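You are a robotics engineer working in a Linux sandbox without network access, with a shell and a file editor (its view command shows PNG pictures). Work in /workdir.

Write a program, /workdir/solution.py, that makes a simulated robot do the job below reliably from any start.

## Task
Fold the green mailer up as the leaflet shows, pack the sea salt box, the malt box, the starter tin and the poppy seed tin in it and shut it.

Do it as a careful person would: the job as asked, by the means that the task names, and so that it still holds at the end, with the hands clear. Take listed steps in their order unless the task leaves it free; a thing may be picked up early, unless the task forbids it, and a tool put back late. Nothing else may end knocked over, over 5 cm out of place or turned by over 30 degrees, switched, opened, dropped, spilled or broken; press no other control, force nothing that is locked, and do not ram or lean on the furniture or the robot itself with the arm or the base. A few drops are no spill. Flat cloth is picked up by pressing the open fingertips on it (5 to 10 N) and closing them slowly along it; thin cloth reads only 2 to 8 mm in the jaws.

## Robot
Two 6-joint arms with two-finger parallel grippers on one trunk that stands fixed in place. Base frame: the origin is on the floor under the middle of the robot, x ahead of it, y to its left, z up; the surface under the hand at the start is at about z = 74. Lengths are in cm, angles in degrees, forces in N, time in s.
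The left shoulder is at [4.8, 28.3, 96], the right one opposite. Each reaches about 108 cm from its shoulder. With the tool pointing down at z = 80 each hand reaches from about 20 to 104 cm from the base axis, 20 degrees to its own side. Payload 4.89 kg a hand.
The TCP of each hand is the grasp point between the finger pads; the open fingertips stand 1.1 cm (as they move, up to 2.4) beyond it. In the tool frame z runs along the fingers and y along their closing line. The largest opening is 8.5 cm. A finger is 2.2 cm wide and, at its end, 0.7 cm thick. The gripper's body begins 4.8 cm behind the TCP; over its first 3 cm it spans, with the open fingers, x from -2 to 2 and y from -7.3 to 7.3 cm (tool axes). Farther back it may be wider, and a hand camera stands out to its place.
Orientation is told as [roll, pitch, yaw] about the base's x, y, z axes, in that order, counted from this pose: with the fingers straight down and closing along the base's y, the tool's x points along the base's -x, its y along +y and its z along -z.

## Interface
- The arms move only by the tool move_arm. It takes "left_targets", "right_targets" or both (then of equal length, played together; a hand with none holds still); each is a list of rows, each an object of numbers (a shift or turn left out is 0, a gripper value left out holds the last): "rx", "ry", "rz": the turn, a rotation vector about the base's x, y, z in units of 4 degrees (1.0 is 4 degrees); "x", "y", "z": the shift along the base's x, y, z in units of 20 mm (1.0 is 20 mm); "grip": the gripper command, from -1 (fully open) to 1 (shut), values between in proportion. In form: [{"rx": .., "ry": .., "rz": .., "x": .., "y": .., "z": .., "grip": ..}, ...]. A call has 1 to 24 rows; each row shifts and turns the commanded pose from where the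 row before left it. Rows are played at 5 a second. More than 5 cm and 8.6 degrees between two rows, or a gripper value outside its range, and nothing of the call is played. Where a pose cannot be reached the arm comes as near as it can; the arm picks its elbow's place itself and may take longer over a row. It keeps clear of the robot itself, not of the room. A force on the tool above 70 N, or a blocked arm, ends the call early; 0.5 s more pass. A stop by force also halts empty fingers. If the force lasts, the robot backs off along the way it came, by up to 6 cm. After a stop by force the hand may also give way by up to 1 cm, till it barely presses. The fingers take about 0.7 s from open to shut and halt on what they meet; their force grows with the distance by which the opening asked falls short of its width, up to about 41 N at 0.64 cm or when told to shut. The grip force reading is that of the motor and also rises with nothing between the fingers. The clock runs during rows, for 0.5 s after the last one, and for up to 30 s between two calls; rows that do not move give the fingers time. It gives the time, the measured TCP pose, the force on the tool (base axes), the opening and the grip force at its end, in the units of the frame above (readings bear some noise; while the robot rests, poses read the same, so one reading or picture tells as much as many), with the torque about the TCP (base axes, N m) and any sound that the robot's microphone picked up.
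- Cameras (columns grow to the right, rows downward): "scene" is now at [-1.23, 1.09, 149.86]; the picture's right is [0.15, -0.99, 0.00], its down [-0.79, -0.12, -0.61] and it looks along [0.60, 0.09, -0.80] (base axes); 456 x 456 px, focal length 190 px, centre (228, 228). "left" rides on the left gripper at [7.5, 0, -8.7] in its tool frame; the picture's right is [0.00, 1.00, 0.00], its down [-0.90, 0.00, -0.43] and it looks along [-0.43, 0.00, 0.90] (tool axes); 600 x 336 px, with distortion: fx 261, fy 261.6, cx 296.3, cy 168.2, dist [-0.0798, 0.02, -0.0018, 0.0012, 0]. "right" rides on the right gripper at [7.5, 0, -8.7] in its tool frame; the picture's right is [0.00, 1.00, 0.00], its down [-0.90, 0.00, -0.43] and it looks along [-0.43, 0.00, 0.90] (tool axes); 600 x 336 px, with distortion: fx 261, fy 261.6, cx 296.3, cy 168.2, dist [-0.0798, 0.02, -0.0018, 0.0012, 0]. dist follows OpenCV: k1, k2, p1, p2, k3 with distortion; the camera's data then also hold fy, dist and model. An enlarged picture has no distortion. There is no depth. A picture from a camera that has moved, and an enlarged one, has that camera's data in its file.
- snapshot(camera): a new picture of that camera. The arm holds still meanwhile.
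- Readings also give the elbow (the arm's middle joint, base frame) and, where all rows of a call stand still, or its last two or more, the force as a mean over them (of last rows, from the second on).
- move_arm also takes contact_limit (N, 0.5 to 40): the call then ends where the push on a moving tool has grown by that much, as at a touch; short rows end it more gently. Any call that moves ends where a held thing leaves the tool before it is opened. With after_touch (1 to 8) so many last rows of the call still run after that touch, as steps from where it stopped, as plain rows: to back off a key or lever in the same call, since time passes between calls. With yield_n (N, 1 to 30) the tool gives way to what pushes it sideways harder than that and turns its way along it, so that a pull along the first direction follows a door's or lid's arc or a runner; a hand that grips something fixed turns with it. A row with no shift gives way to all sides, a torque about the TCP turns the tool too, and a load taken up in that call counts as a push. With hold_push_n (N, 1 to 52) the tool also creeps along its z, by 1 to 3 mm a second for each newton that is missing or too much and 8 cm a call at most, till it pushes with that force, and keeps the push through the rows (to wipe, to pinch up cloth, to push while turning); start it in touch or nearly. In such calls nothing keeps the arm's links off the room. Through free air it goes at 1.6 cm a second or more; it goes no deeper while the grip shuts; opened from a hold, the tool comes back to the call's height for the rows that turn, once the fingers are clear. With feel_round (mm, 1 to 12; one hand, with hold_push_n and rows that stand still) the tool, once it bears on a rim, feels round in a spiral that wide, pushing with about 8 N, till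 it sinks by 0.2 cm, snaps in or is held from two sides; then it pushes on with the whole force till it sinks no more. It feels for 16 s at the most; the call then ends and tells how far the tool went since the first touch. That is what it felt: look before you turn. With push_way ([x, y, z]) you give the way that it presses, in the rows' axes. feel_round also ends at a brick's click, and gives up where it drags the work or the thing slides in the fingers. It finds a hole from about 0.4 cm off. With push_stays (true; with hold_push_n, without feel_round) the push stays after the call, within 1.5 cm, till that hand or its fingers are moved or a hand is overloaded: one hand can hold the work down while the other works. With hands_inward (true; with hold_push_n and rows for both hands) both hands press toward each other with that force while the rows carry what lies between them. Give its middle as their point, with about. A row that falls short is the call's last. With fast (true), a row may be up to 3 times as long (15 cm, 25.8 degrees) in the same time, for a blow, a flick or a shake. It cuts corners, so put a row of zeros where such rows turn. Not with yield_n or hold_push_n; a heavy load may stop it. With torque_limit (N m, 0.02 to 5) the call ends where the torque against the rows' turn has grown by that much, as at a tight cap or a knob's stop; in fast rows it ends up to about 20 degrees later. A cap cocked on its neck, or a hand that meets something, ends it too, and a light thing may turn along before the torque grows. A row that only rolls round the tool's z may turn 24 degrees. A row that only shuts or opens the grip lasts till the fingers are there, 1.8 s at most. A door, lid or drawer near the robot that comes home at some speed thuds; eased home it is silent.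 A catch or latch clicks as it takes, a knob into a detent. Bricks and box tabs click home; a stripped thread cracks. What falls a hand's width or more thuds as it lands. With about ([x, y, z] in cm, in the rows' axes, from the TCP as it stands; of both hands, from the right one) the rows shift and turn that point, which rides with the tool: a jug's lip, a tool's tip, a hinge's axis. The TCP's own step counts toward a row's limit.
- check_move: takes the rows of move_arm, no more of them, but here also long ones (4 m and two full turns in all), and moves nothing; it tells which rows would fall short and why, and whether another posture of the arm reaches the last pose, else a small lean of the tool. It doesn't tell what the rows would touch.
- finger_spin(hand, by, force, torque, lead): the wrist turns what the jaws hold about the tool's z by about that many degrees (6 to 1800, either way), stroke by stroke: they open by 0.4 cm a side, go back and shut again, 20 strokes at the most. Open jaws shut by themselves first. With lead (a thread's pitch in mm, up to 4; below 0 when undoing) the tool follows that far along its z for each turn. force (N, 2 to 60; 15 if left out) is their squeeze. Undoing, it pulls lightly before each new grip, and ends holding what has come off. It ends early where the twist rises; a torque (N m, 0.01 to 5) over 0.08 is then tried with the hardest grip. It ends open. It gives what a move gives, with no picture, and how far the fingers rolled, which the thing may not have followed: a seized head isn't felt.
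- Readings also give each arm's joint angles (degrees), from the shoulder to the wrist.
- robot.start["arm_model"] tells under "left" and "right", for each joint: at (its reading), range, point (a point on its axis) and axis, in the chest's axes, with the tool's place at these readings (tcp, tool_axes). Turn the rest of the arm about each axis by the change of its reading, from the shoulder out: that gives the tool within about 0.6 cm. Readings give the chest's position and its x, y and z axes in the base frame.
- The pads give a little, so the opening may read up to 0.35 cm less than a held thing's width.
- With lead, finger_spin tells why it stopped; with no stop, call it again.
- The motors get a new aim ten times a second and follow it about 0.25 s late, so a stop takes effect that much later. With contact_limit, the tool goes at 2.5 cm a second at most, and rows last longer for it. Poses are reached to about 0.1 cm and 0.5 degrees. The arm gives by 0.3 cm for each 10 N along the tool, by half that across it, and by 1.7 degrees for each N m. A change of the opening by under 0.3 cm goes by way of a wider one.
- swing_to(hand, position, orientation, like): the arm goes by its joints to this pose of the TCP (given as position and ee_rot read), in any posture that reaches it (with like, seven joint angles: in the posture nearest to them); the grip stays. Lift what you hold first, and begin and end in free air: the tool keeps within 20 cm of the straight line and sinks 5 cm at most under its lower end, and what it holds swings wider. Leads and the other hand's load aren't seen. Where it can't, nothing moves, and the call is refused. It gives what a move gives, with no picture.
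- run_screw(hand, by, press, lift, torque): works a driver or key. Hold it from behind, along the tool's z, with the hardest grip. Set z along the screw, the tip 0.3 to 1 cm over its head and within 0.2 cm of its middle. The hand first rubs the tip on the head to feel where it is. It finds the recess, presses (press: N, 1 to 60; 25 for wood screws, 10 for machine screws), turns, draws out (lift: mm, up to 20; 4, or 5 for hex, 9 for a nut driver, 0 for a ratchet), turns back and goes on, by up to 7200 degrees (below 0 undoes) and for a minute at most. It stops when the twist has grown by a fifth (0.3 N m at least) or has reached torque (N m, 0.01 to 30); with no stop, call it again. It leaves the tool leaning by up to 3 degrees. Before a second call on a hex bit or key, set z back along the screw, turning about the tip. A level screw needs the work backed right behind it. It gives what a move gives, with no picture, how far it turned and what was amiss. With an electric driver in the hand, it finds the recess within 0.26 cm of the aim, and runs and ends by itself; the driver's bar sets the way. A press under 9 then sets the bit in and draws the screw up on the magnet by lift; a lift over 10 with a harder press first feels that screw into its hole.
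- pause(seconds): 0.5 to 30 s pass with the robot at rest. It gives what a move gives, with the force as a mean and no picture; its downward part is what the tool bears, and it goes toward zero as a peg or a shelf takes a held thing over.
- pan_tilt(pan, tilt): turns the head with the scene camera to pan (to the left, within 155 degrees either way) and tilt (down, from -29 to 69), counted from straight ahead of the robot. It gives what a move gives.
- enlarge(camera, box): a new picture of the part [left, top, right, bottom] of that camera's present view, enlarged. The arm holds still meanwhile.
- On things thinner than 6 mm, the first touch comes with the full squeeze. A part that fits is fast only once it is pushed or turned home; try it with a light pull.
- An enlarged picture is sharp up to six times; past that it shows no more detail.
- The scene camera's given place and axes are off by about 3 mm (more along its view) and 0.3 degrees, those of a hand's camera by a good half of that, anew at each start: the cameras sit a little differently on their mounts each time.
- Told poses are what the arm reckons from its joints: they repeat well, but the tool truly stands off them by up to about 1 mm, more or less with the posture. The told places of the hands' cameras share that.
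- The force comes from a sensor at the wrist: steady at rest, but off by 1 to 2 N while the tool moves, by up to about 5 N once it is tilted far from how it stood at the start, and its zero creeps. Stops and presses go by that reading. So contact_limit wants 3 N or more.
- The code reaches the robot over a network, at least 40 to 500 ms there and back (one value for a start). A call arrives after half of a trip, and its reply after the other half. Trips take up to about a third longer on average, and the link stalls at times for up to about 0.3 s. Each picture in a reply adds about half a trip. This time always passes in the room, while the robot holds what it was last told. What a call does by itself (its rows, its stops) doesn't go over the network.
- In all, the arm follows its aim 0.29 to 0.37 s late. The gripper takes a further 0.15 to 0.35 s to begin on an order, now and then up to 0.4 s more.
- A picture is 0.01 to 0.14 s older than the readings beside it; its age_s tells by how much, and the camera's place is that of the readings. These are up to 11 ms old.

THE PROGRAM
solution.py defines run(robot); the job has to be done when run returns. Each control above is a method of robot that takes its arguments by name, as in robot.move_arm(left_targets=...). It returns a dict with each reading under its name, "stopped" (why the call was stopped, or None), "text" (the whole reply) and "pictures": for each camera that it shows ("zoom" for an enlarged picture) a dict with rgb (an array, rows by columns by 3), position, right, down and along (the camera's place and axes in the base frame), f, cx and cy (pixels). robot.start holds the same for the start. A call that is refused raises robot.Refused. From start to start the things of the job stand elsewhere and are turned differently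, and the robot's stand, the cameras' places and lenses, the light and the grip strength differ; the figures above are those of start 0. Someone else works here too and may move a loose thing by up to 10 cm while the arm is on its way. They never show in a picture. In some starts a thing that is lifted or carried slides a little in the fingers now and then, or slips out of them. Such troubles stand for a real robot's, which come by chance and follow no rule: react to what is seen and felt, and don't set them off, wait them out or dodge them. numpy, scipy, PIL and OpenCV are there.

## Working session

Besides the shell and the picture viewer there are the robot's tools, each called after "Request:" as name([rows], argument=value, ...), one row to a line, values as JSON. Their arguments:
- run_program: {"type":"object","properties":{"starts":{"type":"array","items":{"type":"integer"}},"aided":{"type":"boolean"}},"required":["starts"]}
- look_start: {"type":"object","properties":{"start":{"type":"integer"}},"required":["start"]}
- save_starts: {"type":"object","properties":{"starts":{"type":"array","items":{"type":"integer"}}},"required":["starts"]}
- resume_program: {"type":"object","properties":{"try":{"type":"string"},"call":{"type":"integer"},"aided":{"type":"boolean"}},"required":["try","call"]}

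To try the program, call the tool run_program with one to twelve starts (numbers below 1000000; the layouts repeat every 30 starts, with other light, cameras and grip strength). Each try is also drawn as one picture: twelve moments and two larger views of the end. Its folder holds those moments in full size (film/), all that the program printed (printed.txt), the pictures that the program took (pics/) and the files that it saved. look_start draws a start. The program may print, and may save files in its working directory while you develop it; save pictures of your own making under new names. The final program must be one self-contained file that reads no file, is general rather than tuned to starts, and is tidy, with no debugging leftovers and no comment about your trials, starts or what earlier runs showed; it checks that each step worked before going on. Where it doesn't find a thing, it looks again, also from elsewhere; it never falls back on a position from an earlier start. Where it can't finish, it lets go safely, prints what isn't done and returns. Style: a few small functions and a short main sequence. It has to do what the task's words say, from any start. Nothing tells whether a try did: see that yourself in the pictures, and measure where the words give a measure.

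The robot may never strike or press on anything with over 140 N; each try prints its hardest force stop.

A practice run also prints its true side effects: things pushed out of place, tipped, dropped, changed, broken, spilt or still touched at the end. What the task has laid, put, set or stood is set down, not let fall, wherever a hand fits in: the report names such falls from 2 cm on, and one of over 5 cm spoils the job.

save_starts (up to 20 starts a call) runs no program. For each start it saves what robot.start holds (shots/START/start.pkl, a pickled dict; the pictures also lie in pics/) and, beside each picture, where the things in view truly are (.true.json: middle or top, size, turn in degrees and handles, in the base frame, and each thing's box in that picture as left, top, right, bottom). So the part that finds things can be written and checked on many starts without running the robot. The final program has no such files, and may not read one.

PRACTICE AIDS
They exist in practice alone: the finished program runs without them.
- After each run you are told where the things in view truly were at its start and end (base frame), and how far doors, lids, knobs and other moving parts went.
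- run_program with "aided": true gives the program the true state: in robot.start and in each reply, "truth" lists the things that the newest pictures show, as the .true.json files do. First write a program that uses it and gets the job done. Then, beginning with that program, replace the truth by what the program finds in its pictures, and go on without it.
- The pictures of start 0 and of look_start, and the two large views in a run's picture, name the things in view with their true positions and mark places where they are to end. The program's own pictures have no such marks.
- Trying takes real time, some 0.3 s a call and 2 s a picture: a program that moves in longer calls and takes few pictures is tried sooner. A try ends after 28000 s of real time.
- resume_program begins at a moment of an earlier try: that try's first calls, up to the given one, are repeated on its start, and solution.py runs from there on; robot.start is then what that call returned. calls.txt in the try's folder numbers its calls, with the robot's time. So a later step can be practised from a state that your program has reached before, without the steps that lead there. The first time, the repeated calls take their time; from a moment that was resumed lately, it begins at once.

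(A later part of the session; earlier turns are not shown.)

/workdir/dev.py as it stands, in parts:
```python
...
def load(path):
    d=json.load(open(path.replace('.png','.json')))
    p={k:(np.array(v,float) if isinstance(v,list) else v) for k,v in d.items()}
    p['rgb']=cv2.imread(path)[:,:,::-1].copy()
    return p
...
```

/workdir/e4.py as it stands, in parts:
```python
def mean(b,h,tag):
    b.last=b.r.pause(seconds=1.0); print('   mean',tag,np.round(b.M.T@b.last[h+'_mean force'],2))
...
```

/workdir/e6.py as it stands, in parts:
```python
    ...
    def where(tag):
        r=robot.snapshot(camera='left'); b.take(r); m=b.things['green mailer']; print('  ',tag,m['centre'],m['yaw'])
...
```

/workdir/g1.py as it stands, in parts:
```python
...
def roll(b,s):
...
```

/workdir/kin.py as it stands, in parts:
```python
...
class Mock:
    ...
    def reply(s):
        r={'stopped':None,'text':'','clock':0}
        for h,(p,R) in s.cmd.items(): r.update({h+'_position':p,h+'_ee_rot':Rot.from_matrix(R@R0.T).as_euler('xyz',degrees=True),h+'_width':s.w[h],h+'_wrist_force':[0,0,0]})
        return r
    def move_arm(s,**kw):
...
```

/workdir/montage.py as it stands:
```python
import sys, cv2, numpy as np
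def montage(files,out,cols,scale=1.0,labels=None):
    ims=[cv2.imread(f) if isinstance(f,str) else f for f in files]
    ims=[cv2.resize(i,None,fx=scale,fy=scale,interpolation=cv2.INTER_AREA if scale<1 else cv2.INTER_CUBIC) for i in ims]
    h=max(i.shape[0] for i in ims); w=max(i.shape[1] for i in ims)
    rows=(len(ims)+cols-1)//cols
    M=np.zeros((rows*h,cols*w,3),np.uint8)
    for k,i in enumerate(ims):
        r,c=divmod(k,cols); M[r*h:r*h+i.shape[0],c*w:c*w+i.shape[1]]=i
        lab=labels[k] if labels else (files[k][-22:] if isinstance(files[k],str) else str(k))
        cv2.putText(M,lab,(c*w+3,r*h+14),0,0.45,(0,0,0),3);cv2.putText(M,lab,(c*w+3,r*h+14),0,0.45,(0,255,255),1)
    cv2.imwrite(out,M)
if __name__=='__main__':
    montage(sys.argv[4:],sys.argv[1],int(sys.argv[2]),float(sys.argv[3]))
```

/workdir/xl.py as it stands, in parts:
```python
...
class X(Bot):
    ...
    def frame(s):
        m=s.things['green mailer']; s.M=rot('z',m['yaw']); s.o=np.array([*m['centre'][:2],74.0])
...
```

View /workdir/v/m.png

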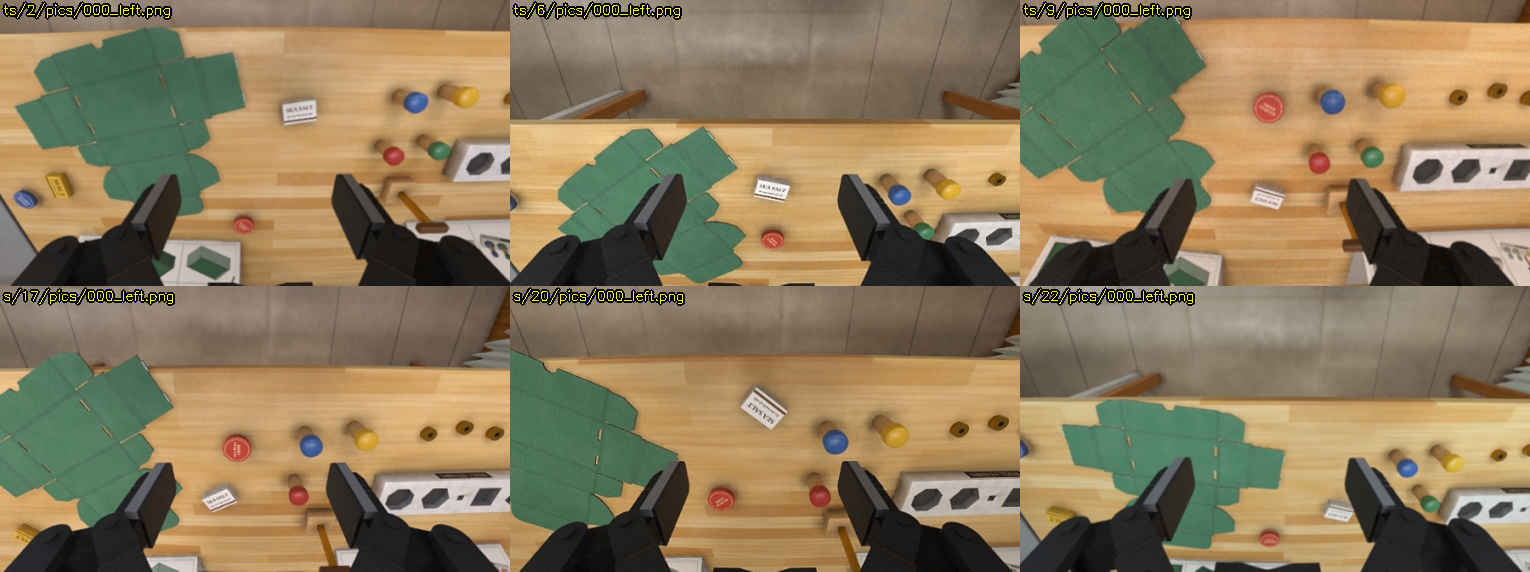

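```bash
cd /workdir && cat > p1_base.py <<'E'
"""Fold the green mailer, pack the two boxes and the two tins in it, and shut it.

The flat blank is slid to the table's front edge, where a finger can get under it. Its walls are
creased and raised, the side walls are rolled over the ears till their tabs lock, the goods are
set in, and the lid is shut with its wings and flap inside.

Lengths are in cm, angles in degrees. Hand poses are given in the mailer's frame: the origin is
on the table under the middle of the base panel, u runs to the right, v toward the lid and z up.
A side is +1 for the right and -1 for the left, and also names the hand of that side. A pose is
[fingertip point, orientation, opening]; whatever is left out or None stays as it was.
"""
import re

import cv2
import numpy as np
from scipy.spatial.transform import Rotation

HAND = {-1: 'left', 1: 'right'}
POINTING_DOWN = np.diag([-1.0, 1.0, -1.0])
STILL = [None]
blend = np.interp


class Trouble(Exception):
    """A step has not worked."""


def check(passed, otherwise):
    if not passed:
        raise Trouble(otherwise)


# ---------------------------------------------------------------- geometry

def vec(*values):
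    return np.array(values, float)


def cos_sin(angle):
    return np.cos(np.radians(angle)), np.sin(np.radians(angle))


def wrap(angle, period=360):
    return (angle + period / 2) % period - period / 2


def turn(x=0.0, y=0.0, z=0.0):
    """The matrix of a rotation vector."""
    return cv2.Rodrigues(np.radians(vec(x, y, z)))[0]


def turn_between(first, second):
    return np.degrees(Rotation.from_matrix(second @ first.T).as_rotvec())


def tool(camera=-90, lean_u=0, lean_v=0):
    """Fingers down, the camera toward the given bearing, the wrist leaning toward +u and +v."""
    return turn(-lean_v, lean_u) @ turn(z=camera + 180) @ POINTING_DOWN


def finger_length(opening):
    """How far the fingertips stand beyond the TCP."""
    return 2.39 + 5.7 * (np.sqrt(1 - (opening / 11.4 - 0.105) ** 2) - 0.9945)


def against(point, normal, axes, gap=0.15):
    """The pose in which the shut fingertips bear on a card with this normal at this point."""
    normal = vec(*normal)
    offset = gap + 1.1 * abs(axes[:, 0] @ normal) + 0.7 * abs(axes[:, 1] @ normal)
    return [vec(*point) + offset * normal, axes, 0]


# ---------------------------------------------------------------- the arms

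class Arms:
    """Moves the fingertips through poses in the mailer's frame."""

    def __init__(self, robot):
        self.robot, self.reply = robot, robot.start
        self.origin, self.axes = vec(70, 0, 74), turn(z=-90)
        self.opening = {side: min(8.5, self.width(side)) for side in HAND}
        self.aim = {}
        self.sync()

    def to_robot(self, points):
        return points @ self.axes.T + self.origin

    def to_mailer(self, points):
        return (points - self.origin) @ self.axes

    def width(self, side):
        return self.reply[HAND[side] + '_width']

    def force(self, side):
        return vec(*self.reply[HAND[side] + '_wrist_force']) @ self.axes

    def measured(self, side):
        angles = self.reply[HAND[side] + '_ee_rot']
        axes = Rotation.from_euler('xyz', angles, degrees=True).as_matrix() @ POINTING_DOWN
        return vec(*self.reply[HAND[side] + '_position']), axes

    def sync(self, sides=HAND):
        self.aim.update({side: self.measured(side) for side in sides})

    def tip(self, side, measured=False):
        place, axes = self.measured(side) if measured else self.aim[side]
        return self.to_mailer(place + axes[:, 2] * finger_length(self.opening[side]))

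    def orientation(self, side):
        return self.axes.T @ self.aim[side][1]

    def drawn_back(self, side, distance):
        return self.tip(side) - self.orientation(side)[:, 2] * distance

    def path(self, side, poses, step):
        """The poses with as many between them as the rows need."""
        path, last = [], (self.tip(side), self.orientation(side), self.opening[side])
        for pose in poses:
            pose = (pose + [None, None])[:3] if isinstance(pose, list) else [pose, None, None]
            point, axes, opening = (old if new is None else new for old, new in zip(last, pose))
            shift, spin, spread = point - last[0], turn_between(last[1], axes), opening - last[2]
            count = max(np.linalg.norm(shift) / step, abs(spread) / 2.5,
                        np.linalg.norm(spin) / min(8, 4 * step + 2), 1)
            for part in np.linspace(0, 1, int(count + 0.999) + 1)[1:]:
                path.append((last[0] + part * shift, turn(*part * spin) @ last[1], last[2] + part * spread))
            last = path[-1]
        return path

    def rows(self, side, path):
        """The rows that lead along a path, and the aim after them."""
        rows, aim, before = [], self.aim[side], self.opening[side]
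        for point, axes, opening in path:
            axes = self.axes @ axes
            place = self.to_robot(point) - axes[:, 2] * finger_length(opening)
            steps = *(place - aim[0]) / 2, *turn_between(aim[1], axes) / 4
            rows.append(dict(zip(('x', 'y', 'z', 'rx', 'ry', 'rz'), map(float, steps))))
            if abs(opening - before) > 1e-6:
                rows[-1]['grip'] = float(np.clip(1 - opening / 4.25, -1, 1))
            aim, before = (place, axes), opening
        return rows, aim

    def move(self, poses, step=3.5, carrying=False, yielding=False, **options):
        """Take the hands through their poses together; tell why they were stopped, if they were."""
        paths = {side: self.path(side, poses[side], step) for side in poses}
        count = max(map(len, paths.values()))
        paths = {side: path + path[-1:] * (count - len(path)) for side, path in paths.items()}
        done = 0
        while done < count:
            targets = {}
            for side, path in paths.items():
                part = path[done:done + 24]
                targets[HAND[side] + '_targets'], self.aim[side] = self.rows(side, part)
                self.opening[side] = part[-1][2]
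            self.reply = self.robot.move_arm(**targets, **options)
            stopped = self.reply['stopped']
            if stopped:
                self.sync()
                if 'left the tool' in stopped and not carrying:
                    done += max(0, int(re.search(r'row (\d+)', stopped).group(1)) - 1)
                    self.opening.update({side: path[done][2] + 1e-3 for side, path in paths.items()})
                    continue
                check(carrying or 'contact_limit' in options, 'a hand was stopped: ' + stopped)
                return stopped
            if 'hold_push_n' in options:
                self.sync(paths)
            elif not yielding and any(np.linalg.norm(self.measured(s)[0] - self.aim[s][0]) > 1 for s in paths):
                self.sync(paths)
                raise Trouble('a hand did not get to its place')
            done += 24
        return None

    def go(self, side, poses, step=3.5, **options):
        return self.move({side: poses}, step, **options)

    def grip(self, side, opening, **options):
        self.go(side, [[None, None, opening], STILL, STILL], **options)

    def hold_down(self, side, force):
        """Press the card under the fingers on the table, and leave the push on."""
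        touched = self.go(side, [self.tip(side) - (0, 0, 1.5)], 0.3, contact_limit=4)
        check(touched, 'the fingers found no card to hold down')
        self.go(side, [STILL] * 5, hold_push_n=force, push_way=[0, 0, -1], push_stays=True)

    def stop_holding(self, side):
        self.go(side, [self.tip(side) + (0, 0, 2.5), STILL], yielding=True)
        self.sync([side])

E
cat > p2_see.py <<'E'

# ---------------------------------------------------------------- the mailer's shape

def mailer_panels():
    """For each panel of the flat blank: its parent, a point on its hinge, the hinge's axis and its outline."""
    def whole(*half):
        return [*half, *((-u, v) for u, v in reversed(half))]

    ear = [(9, 5.7), (14, 5.7), (14, 9.8), (11.7, 11.2), (9, 11.3)]
    wing = [(8.2, 11.8), (9, 11.85), (10, 12.2), (11, 13), (12, 14.1), (13.4, 16.2), (13.4, 19.7), (8.2, 21.4)]
    panels = {
        'base': (None, (0, 0), (1, 0), whole((9.33, -5.4), (9.33, 5.4))),
        'front': ('base', (0, -5.4), (-1, 0), whole((9.1, -5.4), (9.1, -11.5))),
        'back': ('base', (0, 5.4), (1, 0), whole((9.1, 5.4), (9.1, 11.5))),
        'lid': ('back', (0, 11.5), (1, 0), whole((8.2, 11.5), (8.2, 21.95))),
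        'flap': ('lid', (0, 21.95), (1, 0), whole((7.7, 21.95), (7.7, 25.5), (7.1, 26.9), (5.7, 27.5))),
    }
    for side in HAND:
        for name, parent, outline in (
                ('front ear', 'front', [(u, -v) for u, v in ear]),
                ('back ear', 'back', ear),
                ('wing', 'lid', wing),
                ('outer', 'base', [(9.33, -5.55), (15.42, -5.55), (15.42, 5.55), (9.33, 5.55)]),
                ('top', ('outer', side), [(15.42, -5.55), (16.1, -5.55), (16.1, 5.55), (15.42, 5.55)]),
                ('inner', ('top', side), [(16.1, -5.1), (22.2, -4.85), (22.2, 4.85), (16.1, 5.1)])):
            outline = [(side * u, v) for u, v in outline]
            panels[name, side] = parent, outline[0], (0, -side), outline
    return {name: (parent, vec(*point, 0), vec(*axis, 0), np.c_[outline, np.zeros(len(outline))])
            for name, (parent, point, axis, outline) in panels.items()}


def along_outline(corners, spacing=0.4):
    """Points along a panel's outline, and their outward normals."""
    points, normals = [], []
    for start, end in zip(corners, np.roll(corners, -1, 0)):
        count = int(np.linalg.norm(end - start) / spacing) + 1
        normal = np.cross(end - start, (0, 0, 1)) / np.linalg.norm(end - start)
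        points += list(np.linspace(start, end, 2 * count + 1)[1::2])
        normals += [normal * np.sign(normal @ (start - corners.mean(0)))] * count
    return np.array(points), np.array(normals)


PANELS = mailer_panels()
EDGES = {name: along_outline(panel[3]) for name, panel in PANELS.items()}
HALF_CARD = 0.15


def frames(mailer):
    """Each panel's turn and shift, for a mailer given by x, y, z, yaw and the angles of its folds."""
    found = {}
    for name, (parent, point, axis, _) in PANELS.items():
        if parent is None:
            found[name] = turn(z=mailer['yaw']), vec(mailer['x'], mailer['y'], mailer['z'] + HALF_CARD)
        else:
            (axes, shift), fold = found[parent], turn(*axis * mailer.get(name, 0))
            found[name] = axes @ fold, axes @ (point - fold @ point) + shift
    return found


def outlines(mailer):
    return [PANELS[name][3] @ axes.T + shift for name, (axes, shift) in frames(mailer).items()]


# ---------------------------------------------------------------- seeing

class Picture:
    """An undistorted picture and its camera, whose place may be corrected by a turn and a shift."""

    def __init__(self, data, correction=(np.eye(3), np.zeros(3))):
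        self.lens = np.array([[data['f'], 0, data['cx'] - 0.5],
                              [0, data.get('fy', data['f']), data['cy'] - 0.5], [0, 0, 1]])
        self.rgb = np.float32(data['rgb'])
        if data.get('dist') is not None:
            self.rgb = cv2.undistort(self.rgb, self.lens, vec(*data['dist']))
        self.place = correction[0] @ data['position'] + correction[1]
        self.axes = np.array([data['right'], data['down'], data['along']]) @ correction[0].T

    def project(self, points):
        seen = (points - self.place) @ self.axes.T @ self.lens.T
        return seen[..., :2] / np.maximum(seen[..., 2:], 1)

    def ground(self, pixel, z):
        """The point at this height that a pixel shows."""
        ray = np.linalg.solve(self.lens, vec(*pixel, 1)) @ self.axes
        return self.place + ray * (z - self.place[2]) / ray[2]

    def read(self, points):
        return sample(self.rgb, self.project(points))


def sample(image, pixels):
    return cv2.remap(image, np.float32(pixels), None, cv2.INTER_LINEAR)


def draw(shape, polygons):
    mask = np.zeros(shape[:2], np.uint8)
    for polygon in polygons:
        cv2.fillPoly(mask, [np.int32(np.round(np.clip(polygon, -5000, 5000) * 16))], 1, shift=4)
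    return mask


def greenness(rgb):
    """About 0.2 on the card, 0 on grey or blue things and -0.1 on the wood."""
    red, green, blue = np.moveaxis(rgb, -1, 0)
    return np.minimum(green - red, np.maximum(3 * (green - blue), 0)) / (green + red + 20)


def silhouette(picture, mailer):
    """The points of each panel that should lie on the mailer's outline, their pixels and normals."""
    covered = draw(picture.rgb.shape, map(picture.project, outlines(mailer)))
    points, pixels, normals = {}, [], []
    for name, (axes, shift) in frames(mailer).items():
        edge, outward = EDGES[name]
        edge = edge + (0, 0, HALF_CARD * np.sign((picture.place - shift) @ axes[:, 2]))
        at, out, on = (picture.project((edge + 0.1 * step) @ axes.T + shift)
                       for step in (0, outward, np.cross(outward, (0, 0, 1))))
        normal = (on - at)[:, ::-1] * (1, -1)
        normal *= np.sign(np.sum(normal * (out - at), 1))[:, None] / (np.hypot(*normal.T)[:, None] + 1e-9)
        near = sample(covered, at[:, None] + normal[:, None] * vec(3, 4, 6)[:, None]).any(1)
        keep = ~near & np.all((at > 4) & (at < vec(*covered.shape[::-1]) - 5), 1)
        points[name] = edge[keep]
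        pixels.append(at[keep])
        normals.append(normal[keep])
    return points, np.concatenate(pixels), np.concatenate(normals)


def find_edges(green, pixels, normals, span):
    """How far along each normal the card gives way to the table; NaN where it nowhere does."""
    steps = np.arange(-span - 3, span + 4)
    profile = sample(green, pixels[:, None] + normals[:, None] * steps[:, None])
    inside, outside = profile[:, :-6] + profile[:, 1:-5], profile[:, 5:-1] + profile[:, 6:]
    before, after = profile[:, 3:-3] - 0.04, profile[:, 4:-2] - 0.04
    offsets = steps[3:-3] + before / np.maximum(before - after, 1e-6)
    offsets[~((inside > 0.16) & (outside < -0.06) & (before >= 0) & (after < 0))] = np.inf
    nearest = offsets[np.arange(len(offsets)), np.abs(offsets).argmin(1)]
    return np.where(np.isfinite(nearest), nearest, np.nan)


def fit_mailer(picture, guess, free, span=16):
    """Fit the values named in free (each with its likely error) to the outline in a picture.

    Also tells, for each panel, how many of its outline points were found where they should be.
    """
    green = greenness(cv2.GaussianBlur(picture.rgb, (0, 0), 0.8))
    mailer = {**{name: 0 for name in free}, **guess}
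    start, prior = vec(*(mailer[name] for name in free)), np.diag(1 / vec(*free.values()))

    def projected(state):
        return np.concatenate([picture.project(points[name] @ axes.T + shift)
                               for name, (axes, shift) in frames(state).items()])

    for width in np.geomspace(span, 3, 8):
        points, pixels, normals = silhouette(picture, mailer)
        check(len(pixels), 'the mailer is out of sight')
        offsets = find_edges(green, pixels, normals, int(width))
        slopes = np.array([np.sum((projected({**mailer, name: mailer[name] + 0.05}) - pixels) * normals, 1) / 0.05
                           for name in free]).T
        known, values = np.isfinite(offsets), vec(*(mailer[name] for name in free))
        change = np.zeros(len(free))
        for _ in range(4):
            weights = 0.3 / np.hypot(1, (offsets - slopes @ change)[known] / (width / 4))
            change = np.linalg.lstsq(np.r_[slopes[known] * weights[:, None], prior],
                                     np.r_[offsets[known] * weights, prior @ (start - values)], rcond=None)[0]
        mailer.update(zip(free, values + change))
    hits = np.split(np.abs(offsets) < 2, np.cumsum([len(edge) for edge in points.values()])[:-1])
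    return mailer, {name: int(hit.sum()) for name, hit in zip(points, hits)}


CELL = 0.5
GRID = np.stack(np.meshgrid(np.arange(35, 125, CELL), np.arange(-70, 70, CELL), 0, indexing='ij'), -1)[:, :, 0]


def on_grid(points):
    return (points[..., 1::-1] - GRID[0, 0, 1::-1]) / CELL


def search_blank(picture, height):
    """The rough place of the flat blank anywhere on the table."""
    green = np.float32(greenness(picture.read(GRID + (0, 0, height))) > 0.07)
    best = -np.inf, None
    for yaw in range(-180, 180, 4):
        blank = {'x': 0, 'y': 0, 'z': height, 'yaw': yaw}
        shape = draw((129, 129), [corners[:, 1::-1] / CELL + 64 for corners in outlines(blank)])
        score = cv2.filter2D(green, -1, 2.0 * shape - cv2.dilate(shape, np.ones((13, 13))), borderType=0)
        x, y, _ = GRID.reshape(-1, 3)[score.argmax()]
        if score.max() > best[0]:
            best = score.max() / 1.0, {**blank, 'x': x, 'y': y}, shape.sum()
    return best[1] if best[0] > 0.5 * best[2] else None


def find_table_edge(picture, height, y):
    """The table's front edge in a picture from above: its x at the given y, and its bearing from the y axis."""
    across, along = np.arange(45, 80, 0.2), np.arange(-30, 30, 0.5)
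    best = 0, None
    for bearing in np.arange(-12, 12.1, 0.25):
        x = across[:, None] - along * np.tan(np.radians(bearing))
        rgb = picture.read(np.stack(np.broadcast_arrays(x, y + along, height), -1))
        warmth = rgb[..., 0] - rgb[..., 2]
        bare = (greenness(rgb) < 0.04) & (rgb.max(-1) > 25)
        rise = (np.clip(warmth[4:] - warmth[:-4], -60, 60) * (bare[4:] & bare[:-4])).sum(1)
        rise = np.convolve(rise, (1, 2, 3, 2, 1), 'same') / 9
        if rise.max() > best[0]:
            best = rise.max(), (across[rise.argmax() + 2], bearing)
    return best[1] if best[0] > 400 else None

E
cat > t1.py <<'E'
exec(open('p1_base.py').read()+open('p2_see.py').read())
import json,pickle,time
POSE={'x':3,'y':3,'yaw':8}
for s in range(30):
    S=pickle.load(open(f'shots/{s}/start.pkl','rb'))
    m=[t for t in json.load(open(f'shots/{s}/pics/000_scene.true.json'))['things'] if t['name']=='green mailer'][0]
    P=Picture(S['pictures']['scene']); t=time.time(); g=search_blank(P,74); t1=time.time()-t
    o=f"{s} "
    err=lambda f:f"{f['x']-m['centre'][0]:5.2f} {f['y']-m['centre'][1]:5.2f} {wrap(f['yaw']-m['yaw']):5.1f}"
    if g is None: print(s,'none'); continue
    o+=err(g)
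    for c in('left','right'):
        P=Picture(S['pictures'][c]); t=time.time()
        try: f,h=fit_mailer(P,g,POSE); o+=f" | {err(f)} n={sum(h.values())}"
        except Trouble: o+=' | -'
        t2=time.time()-t
        e=find_table_edge(P,74,0) ; o+=f" e={e and np.round(e,1)}"
    print(o,f'{t1:.1f} {t2:.2f}')
E
python3 t1.py
```

```text
0  0.10 -0.10   1.0 |  0.33 -0.28   0.2 n=320 e=[60.   0.8] | -0.01 -0.16  -0.1 n=185 e=[60.   0.2] 0.3 0.04
1  0.00 -0.30   0.0 | -0.03 -0.36  -0.1 n=320 e=[59.  0.] |  0.20 -0.24  -0.0 n=309 e=[59.4 -0.2] 0.3 0.04
2 -0.30 -0.40  -1.0 |  0.13  0.38   0.6 n=263 e=[59.8  0.2] | -0.07  0.14   0.5 n=73 e=[58.   0.2] 0.3 0.03
3  1.20  0.40   1.0 | -0.04  0.01  -0.1 n=297 e=[64.  -0.2] |  0.12  0.22  -0.3 n=352 e=[63.8 -0.2] 0.4 0.04
4 -0.20  0.00  -1.0 | -0.07  0.26  -0.1 n=216 e=[59.4 -0.2] | -0.01  0.13  -0.2 n=303 e=[59.  0.] 0.3 0.04
5 -0.90  0.00  -1.0 |  0.53  0.05   0.4 n=171 e=[60.2  0. ] |  0.13  0.06   0.1 n=264 e=[59.2  0.8] 0.3 0.04
6  0.40 -0.80   0.0 |  0.07  0.19  -0.1 n=273 e=[59.2 -0.2] |  0.01 -0.01  -0.3 n=340 e=[59.  -0.2] 0.4 0.04
7 -0.50  0.10   1.0 |  0.17  0.27   0.5 n=212 e=[59.4  0. ] |  0.30  0.06   0.5 n=336 e=[59.8 -0.2] 0.3 0.04
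8 -0.40 -0.10   1.0 |  0.29 -0.21  -0.5 n=210 e=[59.  0.] |  0.18 -0.40  -0.7 n=298 e=[59.8 -0.2] 0.4 0.04
9  0.10  0.30   1.0 |  0.17 -0.28  -0.0 n=189 e=[60.  0.] | -0.11 -0.22  -0.1 n=239 e=[58.8  0. ] 0.3 0.04
10 -0.60  0.40  -1.0 | -0.47 -0.28  -0.3 n=275 e=[63.4  0.2] | -0.14  0.27   0.6 n=170 e=[64.4  0.2] 0.4 0.05
11  0.50  0.60  -1.0 | -0.02 -0.24   0.3 n=228 e=[59.8 -0.2] |  0.31 -0.05   0.0 n=239 e=[60.  0.] 0.4 0.05
12 -1.80  0.30   1.0 |  0.39  0.01   0.6 n=272 e=[63.6  0. ] |  0.09  0.04   0.1 n=232 e=[65.  -0.2] 0.4 0.04
13  0.20  0.80   0.0 | -0.30 -0.53  -0.3 n=339 e=[58.8 -0.5] |  0.02  0.28   0.3 n=331 e=[59.8  0. ] 0.3 0.03
14 -0.70 -0.30   0.0 |  0.24  0.37  -0.2 n=348 e=[59.6  0.2] |  0.03  0.65   0.2 n=32 e=[58.  -0.5] 0.3 0.03
15 -0.90  0.30  -1.0 | -0.21 -0.21   0.1 n=299 e=[59.  -0.2] | -0.13  0.20   0.2 n=372 e=[59.6  0. ] 0.3 0.03
16  0.50 -0.60   1.0 |  0.05 -0.15   0.4 n=238 e=[59.  -0.2] |  0.13  0.20   0.0 n=338 e=[59.4 -0.5] 0.3 0.03
17  1.10  0.40   2.0 | -0.11 -0.23  -0.3 n=207 e=[59.6 -0.2] | -0.00 -0.38   0.1 n=229 e=[59.4  0.5] 0.3 0.03
18 -0.20 -0.20   1.0 |  0.23 -0.13   0.8 n=256 e=[59.2  0.2] |  0.19  0.20   0.6 n=293 e=[60.  0.] 0.3 0.03
19  0.60 -0.30   2.0 |  0.25 -0.25   0.4 n=239 e=[60.  0.] |  0.04  0.05  -0.3 n=251 e=[59.6  0.2] 0.3 0.03
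20  0.40 -0.20  -1.0 |  0.16  0.19   0.5 n=133 e=[64.8 -0.2] |  0.43  0.20   0.2 n=306 e=[65.  -0.2] 0.4 0.05
21 -1.70  0.00  -1.0 |  0.18  0.15  -0.4 n=278 e=[60.   0.2] | -0.01  0.01  -0.1 n=230 e=[59.4  0.5] 0.3 0.03
22 -0.50  0.60   1.0 | -0.50 -0.16  -0.1 n=276 e=[58.8 -0.2] |  0.04 -0.19  -0.4 n=318 e=[59.2 -0.5] 0.3 0.03
23  0.90 -0.10  -1.0 |  0.35  0.20  -0.1 n=324 e=[59.2  0.2] |  0.18  0.23  -0.2 n=235 e=[59.8  0.2] 0.3 0.03
24  0.80  0.70   1.0 | -0.65 -0.25  -1.6 n=151 e=[64.8  0. ] | -0.01  0.26  -0.5 n=218 e=[63.8  0.2] 0.3 0.05
25 -1.30  0.90   1.0 | -0.08 -0.30   0.5 n=234 e=[59.4  0.5] | -0.03 -0.01   0.4 n=350 e=[59.4 -0.2] 0.4 0.03
26  0.00 -0.30   1.0 |  0.30 -0.43   0.0 n=209 e=[60.  -0.2] | -0.10  0.29  -0.3 n=149 e=[59.6  0. ] 0.3 0.03
27  1.00  0.90   2.0 |  0.01  0.01   0.0 n=295 e=[64.4 -0.5] | -0.09  0.14   0.4 n=205 e=[64.8  0. ] 0.3 0.05
28  0.50 -0.10   1.0 |  0.13 -0.20  -0.2 n=339 e=[59.2 -0.2] | -0.19  0.43  -0.4 n=353 e=[59.6 -0.2] 0.4 0.05
29  0.80 -0.50   0.0 | -0.12  0.06   0.2 n=320 e=[59.4 -0.2] | -0.11  0.24   0.5 n=261 e=[59.8  0. ] 0.3 0.03
```

```bash
cd /workdir && python3 - <<'E'
s=open('p2_see.py').read()
s=s.replace("""def greenness(rgb):
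    \"\"\"About 0.2 on the card, 0 on grey or blue things and -0.1 on the wood.\"\"\"
    red, green, blue = np.moveaxis(rgb, -1, 0)
    return np.minimum(green - red, np.maximum(3 * (green - blue), 0)) / (green + red + 20)
""","""def tints(rgb):
    \"\"\"How much red outweighs green, and green outweighs blue, whatever the brightness.\"\"\"
    red, green, blue = np.moveaxis(rgb, -1, 0)
    return (red - green) / (red + green + 20), (green - blue) / (green + blue + 20)


def greenness(rgb):
    \"\"\"About 0.2 on the card, 0 on grey or blue things and -0.1 on the wood.\"\"\"
    red, yellow = tints(rgb)
    return np.minimum(-red, np.maximum(3 * yellow, 0))
""")
s=s.replace("""    best = -np.inf, None
""","""    best = 0.5, None
""").replace("""        x, y, _ = GRID.reshape(-1, 3)[score.argmax()]
        if score.max() > best[0]:
            best = score.max() / 1.0, {**blank, 'x': x, 'y': y}, shape.sum()
    return best[1] if best[0] > 0.5 * best[2] else None
""","""        x, y, _ = GRID.reshape(-1, 3)[score.argmax()]
        if score.max() / shape.sum() > best[0]:
            best = score.max() / shape.sum(), {**blank, 'x': x, 'y': y}
    return best[1]
""")
s+='''
RIM = np.array([cos_sin(angle) for angle in range(0, 360, 15)])
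BRICK = np.array([(x, y, z) for x in (-1, 1) for y in (-1, 1) for z in (-1, 1)])
DISC = np.array([(x, y, z) for x, y in RIM for z in (-1, 1)])
BOX_POSTURES = [BRICK * half for half in ((2.9, 1.9, 0.95), (2.9, 0.95, 1.9), (1.9, 0.95, 2.9))]
TIN_POSTURES = [DISC * (2.45, 2.45, 0.95), DISC[:, (0, 2, 1)] * (2.45, 0.95, 2.45)]
COLOURS = {
    'sea salt box': lambda red, yellow, level: (abs(red) < 0.055) & (abs(yellow) < 0.09) & (level > 95),
    'malt box': lambda red, yellow, level: (red > 0.02) & (red < 0.2) & (yellow > 0.33),
    'starter tin': lambda red, yellow, level: (red > 0.24) & (yellow < 0.22),
    'poppy seed tin': lambda red, yellow, level: (red < 0.01) & (yellow < -0.09),
}


class Good:
    """One of the things to pack, as it lies: its corners in the robot's frame, and how well it was seen."""

    def __init__(self, name, shape, centre, yaw, misfit):
        self.name, self.centre, self.yaw, self.misfit = name, centre, yaw, misfit
        self.size = np.ptp(shape, axis=0)
        self.corners = shape @ turn(z=yaw).T + centre


def fit_good(picture, name, blob, floor):
    """The place and posture in which a thing's outline matches a patch of pixels best."""
    extent, fits = (blob @ RIM.T).max(0) + 0.4, []
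    for posture, shape in enumerate(BOX_POSTURES if 'box' in name else TIN_POSTURES):
        centre = picture.ground((blob.min(0) + blob.max(0)) / 2, floor + shape[:, 2].max())
        slopes = RIM @ (picture.project(centre + np.eye(3)[:2]) - picture.project(centre)).T
        for yaw in range(0, 180, 2 if posture == 0 and 'box' in name else 10):
            error = extent - (picture.project(shape @ turn(z=yaw).T + centre) @ RIM.T).max(0)
            shift = np.linalg.lstsq(slopes, error, rcond=None)[0]
            misfit = np.sqrt(np.mean((error - slopes @ shift) ** 2) / np.mean(slopes ** 2) / 2)
            fits.append((misfit + 0.08 * (posture > 0), yaw, posture, centre + (*shift, 0), shape))
    misfit, yaw, _, centre, shape = min(fits, key=lambda fit: fit[:3])
    return Good(name, shape, centre, yaw, misfit)


def find_good(picture, name, floor, near, within):
    """The best match for a thing within some distance of a point, or None."""
    rgb = cv2.GaussianBlur(picture.rgb, (0, 0), 0.7)
    scale = picture.lens[0, 0] / np.linalg.norm(near - picture.place)
    patch = np.uint8(COLOURS[name](*tints(rgb), rgb[..., 1]))
    for operation, size in ((cv2.MORPH_OPEN, 0.15), (cv2.MORPH_CLOSE, 0.8), (cv2.MORPH_OPEN, 0.5)):
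        kernel = cv2.getStructuringElement(cv2.MORPH_ELLIPSE, (int(size * scale) | 1,) * 2)
        patch = cv2.morphologyEx(patch, operation, kernel)
    blobs = [cv2.convexHull(blob)[:, 0] for blob in cv2.findContours(patch, cv2.RETR_EXTERNAL, 1)[0]]
    goods = [fit_good(picture, name, blob, floor) for blob in blobs if 3 < cv2.contourArea(blob) / scale ** 2 < 90]
    goods = [good for good in goods if good.misfit < 0.36 and np.linalg.norm(good.centre - near) < within]
    return min(goods, key=lambda good: good.misfit, default=None)

'''
open('p2_see.py','w').write(s)
E
cat > t2.py <<'E'
exec(open('p1_base.py').read()+open('p2_see.py').read())
import json,pickle,time
for s in range(30):
    S=pickle.load(open(f'shots/{s}/start.pkl','rb')); o=f'{s}'
    T={}
    for c in('scene','left','right'):
        for t in json.load(open(f'shots/{s}/pics/000_{c}.true.json'))['things']: T[t['name']]=t
    for n in COLOURS:
        c='left' if n[0]=='s' else 'right'
        P=Picture(S['pictures'][c]); g=find_good(P,n,74,vec(80,30 if n[0]=='s' else -30,75),45)
        if g is None or n not in T: o+=' | -'; continue
        e=g.centre-T[n]['centre']
        o+=f" | {e[0]:.1f} {e[1]:.1f}"+(f" {wrap(g.yaw-T[n]['yaw'],180):.0f}" if 'box' in n else '')+f" m{g.misfit:.2f}"+('!' if g.size[2]>2 else '')
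    print(o)
E
python3 t2.py
```

```text
0 | 0.4 -0.0 2 m0.05 | -0.1 -0.9 -2 m0.32! | 0.9 0.1 m0.35 | 0.3 -0.1 m0.29
1 | 0.1 -0.2 1 m0.23 | 0.5 -0.1 0 m0.36 | - | 0.5 -0.4 m0.34
2 | -0.0 0.5 0 m0.22 | - | 0.2 0.5 m0.32 | -
3 | 0.1 0.1 0 m0.11 | - | - | -
4 | 0.2 0.1 -3 m0.35 | - | 0.1 0.2 m0.21 | -
5 | 0.4 -0.0 1 m0.26 | - | 0.5 -0.0 m0.28 | 0.4 -0.3 m0.35
6 | 0.1 0.2 -2 m0.24 | 0.2 -0.0 -1 m0.24 | 0.5 0.3 m0.34 | -
7 | - | -0.3 0.0 0 m0.25! | 0.3 0.1 m0.33 | -
8 | 0.5 -0.2 -6 m0.34 | 0.0 -0.2 2 m0.24 | - | 0.2 -0.2 m0.16
9 | - | -0.8 0.4 -3 m0.32 | 0.1 -0.1 m0.10 | -
10 | -0.4 -0.1 1 m0.25 | -0.2 0.2 -1 m0.30 | - | 0.1 0.1 m0.34
11 | 0.1 -0.4 -1 m0.16 | - | 0.1 -0.3 m0.19 | -
12 | - | -0.1 -0.0 -1 m0.22 | - | -
13 | 0.7 -0.6 1 m0.09 | - | - | 0.3 0.1 m0.31
14 | 0.6 0.8 -2 m0.29 | - | - | -
15 | - | -0.1 -0.0 -1 m0.18 | - | -
16 | -49.5 15.1 -22 m0.32! | -0.1 0.1 -3 m0.26 | - | -
17 | - | -0.2 0.0 -5 m0.30 | 0.2 -0.1 m0.21 | -
18 | 0.1 -0.2 2 m0.25 | -0.4 -0.1 -1 m0.30! | 0.4 0.1 m0.32 | 0.4 -0.0 m0.33
19 | 0.2 -0.3 -2 m0.35 | - | 0.1 -0.2 m0.23 | -
20 | 0.3 0.1 1 m0.20 | - | 0.5 0.1 m0.29 | -
21 | 0.2 0.2 2 m0.20 | - | - | 0.2 0.0 m0.30
22 | -0.3 -0.1 1 m0.23 | - | - | 0.1 -0.1 m0.36
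23 | - | - | - | -
24 | -0.1 -0.2 0 m0.32 | -0.2 0.2 0 m0.24 | - | -
25 | - | - | 0.1 -0.1 m0.21 | 0.1 -0.1 m0.32
26 | - | -0.3 -0.1 -1 m0.19 | 0.3 -0.1 m0.09 | -
27 | 0.2 -0.1 -1 m0.32 | 0.1 0.1 -1 m0.27 | 0.1 0.0 m0.27 | 0.2 -0.0 m0.24
28 | 0.4 0.1 1 m0.13 | -0.3 0.2 0 m0.25 | 0.2 0.0 m0.23 | 0.1 0.1 m0.31
29 | 0.2 0.2 -4 m0.29 | -0.3 0.1 1 m0.28 | 0.1 0.2 m0.18 | 0.0 0.1 m0.25
```

```bash
cd /workdir && cat > t3.py <<'E'
exec(open('p1_base.py').read()+open('p2_see.py').read())
import json,pickle
from montage import montage
ims=[];labs=[]
for s in (1,4,6,10,18,24,27,29):
    S=pickle.load(open(f'shots/{s}/start.pkl','rb')); T={}
    for c in('scene','left','right'):
        for t in json.load(open(f'shots/{s}/pics/000_{c}.true.json'))['things']: T[t['name']]=t
    for n in COLOURS:
        P=Picture(S['pictures']['left' if n[0]=='s' else 'right']); t=T[n]
        sh=(BOX_POSTURES if 'box' in n else TIN_POSTURES)[0]; px=P.project(sh@turn(z=t['yaw']).T+t['centre']); c=px.mean(0).round().astype(int)
        rgb=cv2.GaussianBlur(P.rgb,(0,0),0.7); m=np.uint8(COLOURS[n](*tints(rgb),rgb[...,1]))
        A=np.float32([[3,0,90-3*c[0]],[0,3,90-3*c[1]]])
        im=np.uint8(cv2.warpAffine(P.rgb,A,(180,180),flags=cv2.INTER_CUBIC).clip(0,255))[...,::-1].copy(); mm=cv2.warpAffine(m,A,(180,180),flags=0)
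        cv2.drawContours(im,cv2.findContours(mm,cv2.RETR_LIST,1)[0],-1,(0,255,0),1)
        cv2.polylines(im,[cv2.convexHull(np.int32((px-c)*3+90))],True,(255,0,255),1)
        ims.append(im); labs.append(str(s))
montage(ims,'v/m.png',8,1.0,labs)
E
python3 t3.py
```

```text
(no output)
```

View /workdir/v/m.png

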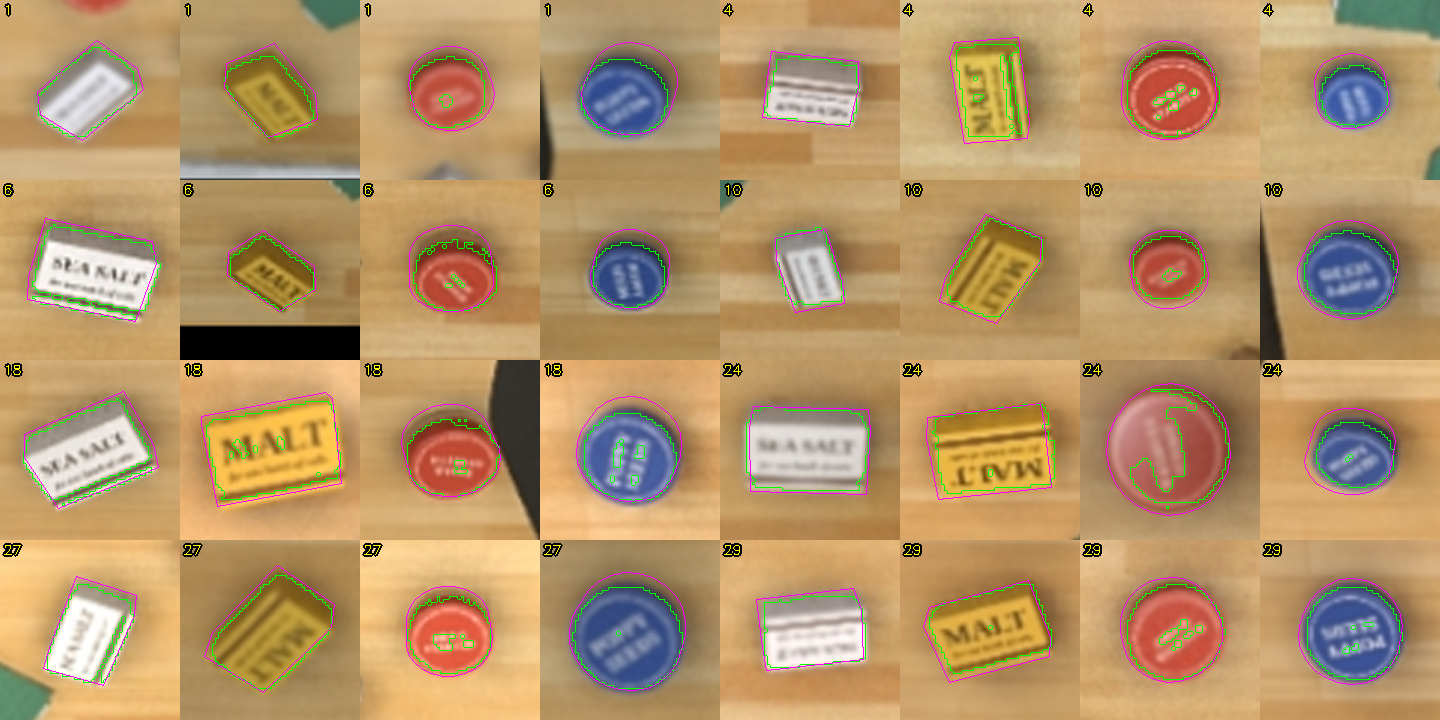

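```bash
cd /workdir && python3 - <<'E'
s=open('p2_see.py').read()
a=s.index("COLOURS = {"); b=s.index("class Good")
s=s[:a]+"""COLOURS = {
    'sea salt box': lambda red, yellow, level: (abs(red) < 0.07) & (abs(yellow - 0.02) < 0.09) & (level > 85),
    'malt box': lambda red, yellow, level: (red > 0.02) & (red < 0.2) & (yellow > 0.31),
    'starter tin': lambda red, yellow, level: (red > 0.08) & (red > yellow + 0.04),
    'poppy seed tin': lambda red, yellow, level: (red < 0.03) & (yellow < -0.06),
}


"""+s[b:]
a=s.index("def fit_good"); b=s.index("def find_good")
s=s[:a]+'''def fit_good(picture, name, blob, floor):
    """The place and posture in which a thing's outline matches a patch of pixels best."""
    extent, fits = (blob @ RIM.T).max(0), []
    for posture, shape in enumerate(BOX_POSTURES if 'box' in name else TIN_POSTURES):
        centre = picture.ground((blob.min(0) + blob.max(0)) / 2, floor + shape[:, 2].max())
        slopes = RIM @ (picture.project(centre + np.eye(3)[:2]) - picture.project(centre)).T
        scale = np.sqrt(2 * np.mean(slopes ** 2))
        for yaw in range(0, 180, 2 if posture == 0 and 'box' in name else 10):
            error = extent - (picture.project(shape @ turn(z=yaw).T + centre) @ RIM.T).max(0)
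            error += np.clip(-error.mean(), 0, 1.2 + 0.1 * scale)  # the colour fades at the outline
            shift = np.linalg.lstsq(slopes, error, rcond=None)[0]
            misfit = np.sqrt(np.mean((error - slopes @ shift) ** 2)) / scale
            fits.append((misfit + 0.08 * (posture > 0), yaw, posture, centre + (*shift, 0), shape))
    misfit, yaw, _, centre, shape = min(fits, key=lambda fit: fit[:3])
    return Good(name, shape, centre, yaw, misfit)


'''+s[b:]
s=s.replace("good.misfit < 0.36","good.misfit < 0.3")
open('p2_see.py','w').write(s)
E
python3 t2.py
```

```text
0 | 0.4 -0.0 2 m0.07 | 0.1 -0.5 2 m0.22 | 1.0 0.1 m0.16 | 0.3 -0.1 m0.12
1 | 0.1 -0.2 -1 m0.09 | 0.5 -0.1 2 m0.09 | 0.3 -0.2 m0.13 | 0.5 -0.4 m0.13
2 | -0.0 0.5 0 m0.07 | - | 0.2 0.5 m0.13 | -
3 | 0.1 0.1 0 m0.06 | 0.2 0.2 3 m0.21 | 0.6 0.3 m0.12 | 0.6 -0.0 m0.20
4 | 0.0 0.1 1 m0.10 | -0.1 -0.0 1 m0.14 | 0.1 0.2 m0.08 | 0.4 0.2 m0.13
5 | 0.3 -0.1 1 m0.12 | - | 0.5 -0.1 m0.11 | 0.4 -0.3 m0.15
6 | 0.1 0.2 0 m0.09 | 0.2 0.0 1 m0.07 | 0.6 0.2 m0.13 | 0.4 -0.2 m0.14
7 | 0.1 0.2 -3 m0.17 | 0.1 0.0 0 m0.14 | 0.3 0.1 m0.12 | 0.5 0.1 m0.12
8 | 0.5 -0.3 -6 m0.24 | 0.1 -0.2 0 m0.07 | 0.5 0.2 m0.21 | 0.2 -0.3 m0.08
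9 | 0.6 -0.1 0 m0.25 | -0.8 0.4 -1 m0.10 | 0.2 -0.1 m0.08 | -0.0 0.2 m0.13
10 | -0.4 -0.1 1 m0.13 | -0.1 0.2 -3 m0.09 | -0.1 -0.1 m0.13 | 0.1 0.1 m0.12
11 | 0.0 -0.4 1 m0.09 | -0.1 0.1 0 m0.21 | 0.1 -0.3 m0.07 | 0.3 -0.1 m0.15
12 | 0.6 0.3 3 m0.13 | -0.0 0.0 1 m0.08 | 0.8 0.1 m0.16 | 0.3 -0.0 m0.20
13 | 0.6 -0.6 -1 m0.08 | 0.3 0.2 -2 m0.11 | - | 0.4 0.0 m0.11
14 | 0.4 0.7 -4 m0.12 | - | 0.8 0.8 m0.14 | -
15 | -0.3 -0.4 -2 m0.17 | -0.1 -0.0 -1 m0.10 | -0.1 -0.2 m0.21 | 0.6 0.0 m0.22
16 | 0.3 -0.2 4 m0.13 | -0.0 0.1 -3 m0.10 | 0.5 -0.0 m0.14 | 0.4 -0.1 m0.24
17 | 0.0 -0.3 -1 m0.12 | -0.2 -0.0 -1 m0.09 | 0.2 -0.1 m0.11 | 0.1 -0.1 m0.14
18 | 0.1 -0.1 0 m0.09 | -0.0 0.1 -1 m0.09 | 0.4 0.2 m0.19 | 0.4 -0.0 m0.10
19 | 0.2 -0.3 0 m0.16 | -0.0 0.0 -1 m0.10 | 0.1 -0.3 m0.09 | 0.3 -0.0 m0.14
20 | 0.3 0.1 1 m0.07 | 0.5 -0.1 1 m0.14 | 0.5 0.1 m0.13 | 0.9 -0.1 m0.26
21 | 0.2 0.2 2 m0.07 | -0.1 0.1 0 m0.11 | - | 0.2 0.0 m0.12
22 | -0.3 -0.1 3 m0.11 | -0.3 -0.0 -1 m0.11 | -0.1 -0.1 m0.16 | 0.2 -0.1 m0.12
23 | 0.6 0.4 0 m0.10 | -0.0 0.2 -1 m0.10 | 0.9 0.4 m0.13 | 0.3 0.3 m0.15
24 | -0.1 -0.2 -2 m0.10 | -0.2 0.3 0 m0.09 | -0.1 -0.1 m0.06 | 0.2 0.2 m0.29
25 | 0.3 -0.2 -3 m0.13 | -0.0 0.0 3 m0.10 | 0.1 -0.1 m0.10 | 0.1 -0.1 m0.12
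26 | 0.6 -0.5 0 m0.23 | -0.2 -0.0 -1 m0.07 | 0.3 -0.1 m0.07 | 0.1 -0.1 m0.17
27 | 0.2 -0.1 -1 m0.11 | 0.1 0.1 -3 m0.08 | 0.2 0.1 m0.12 | 0.2 -0.1 m0.08
28 | 0.4 0.1 1 m0.06 | -0.3 0.2 2 m0.08 | 0.3 0.1 m0.11 | 0.1 0.1 m0.10
29 | 0.1 0.2 -2 m0.12 | -0.3 0.1 -1 m0.09 | 0.1 0.2 m0.09 | 0.0 0.1 m0.09
```

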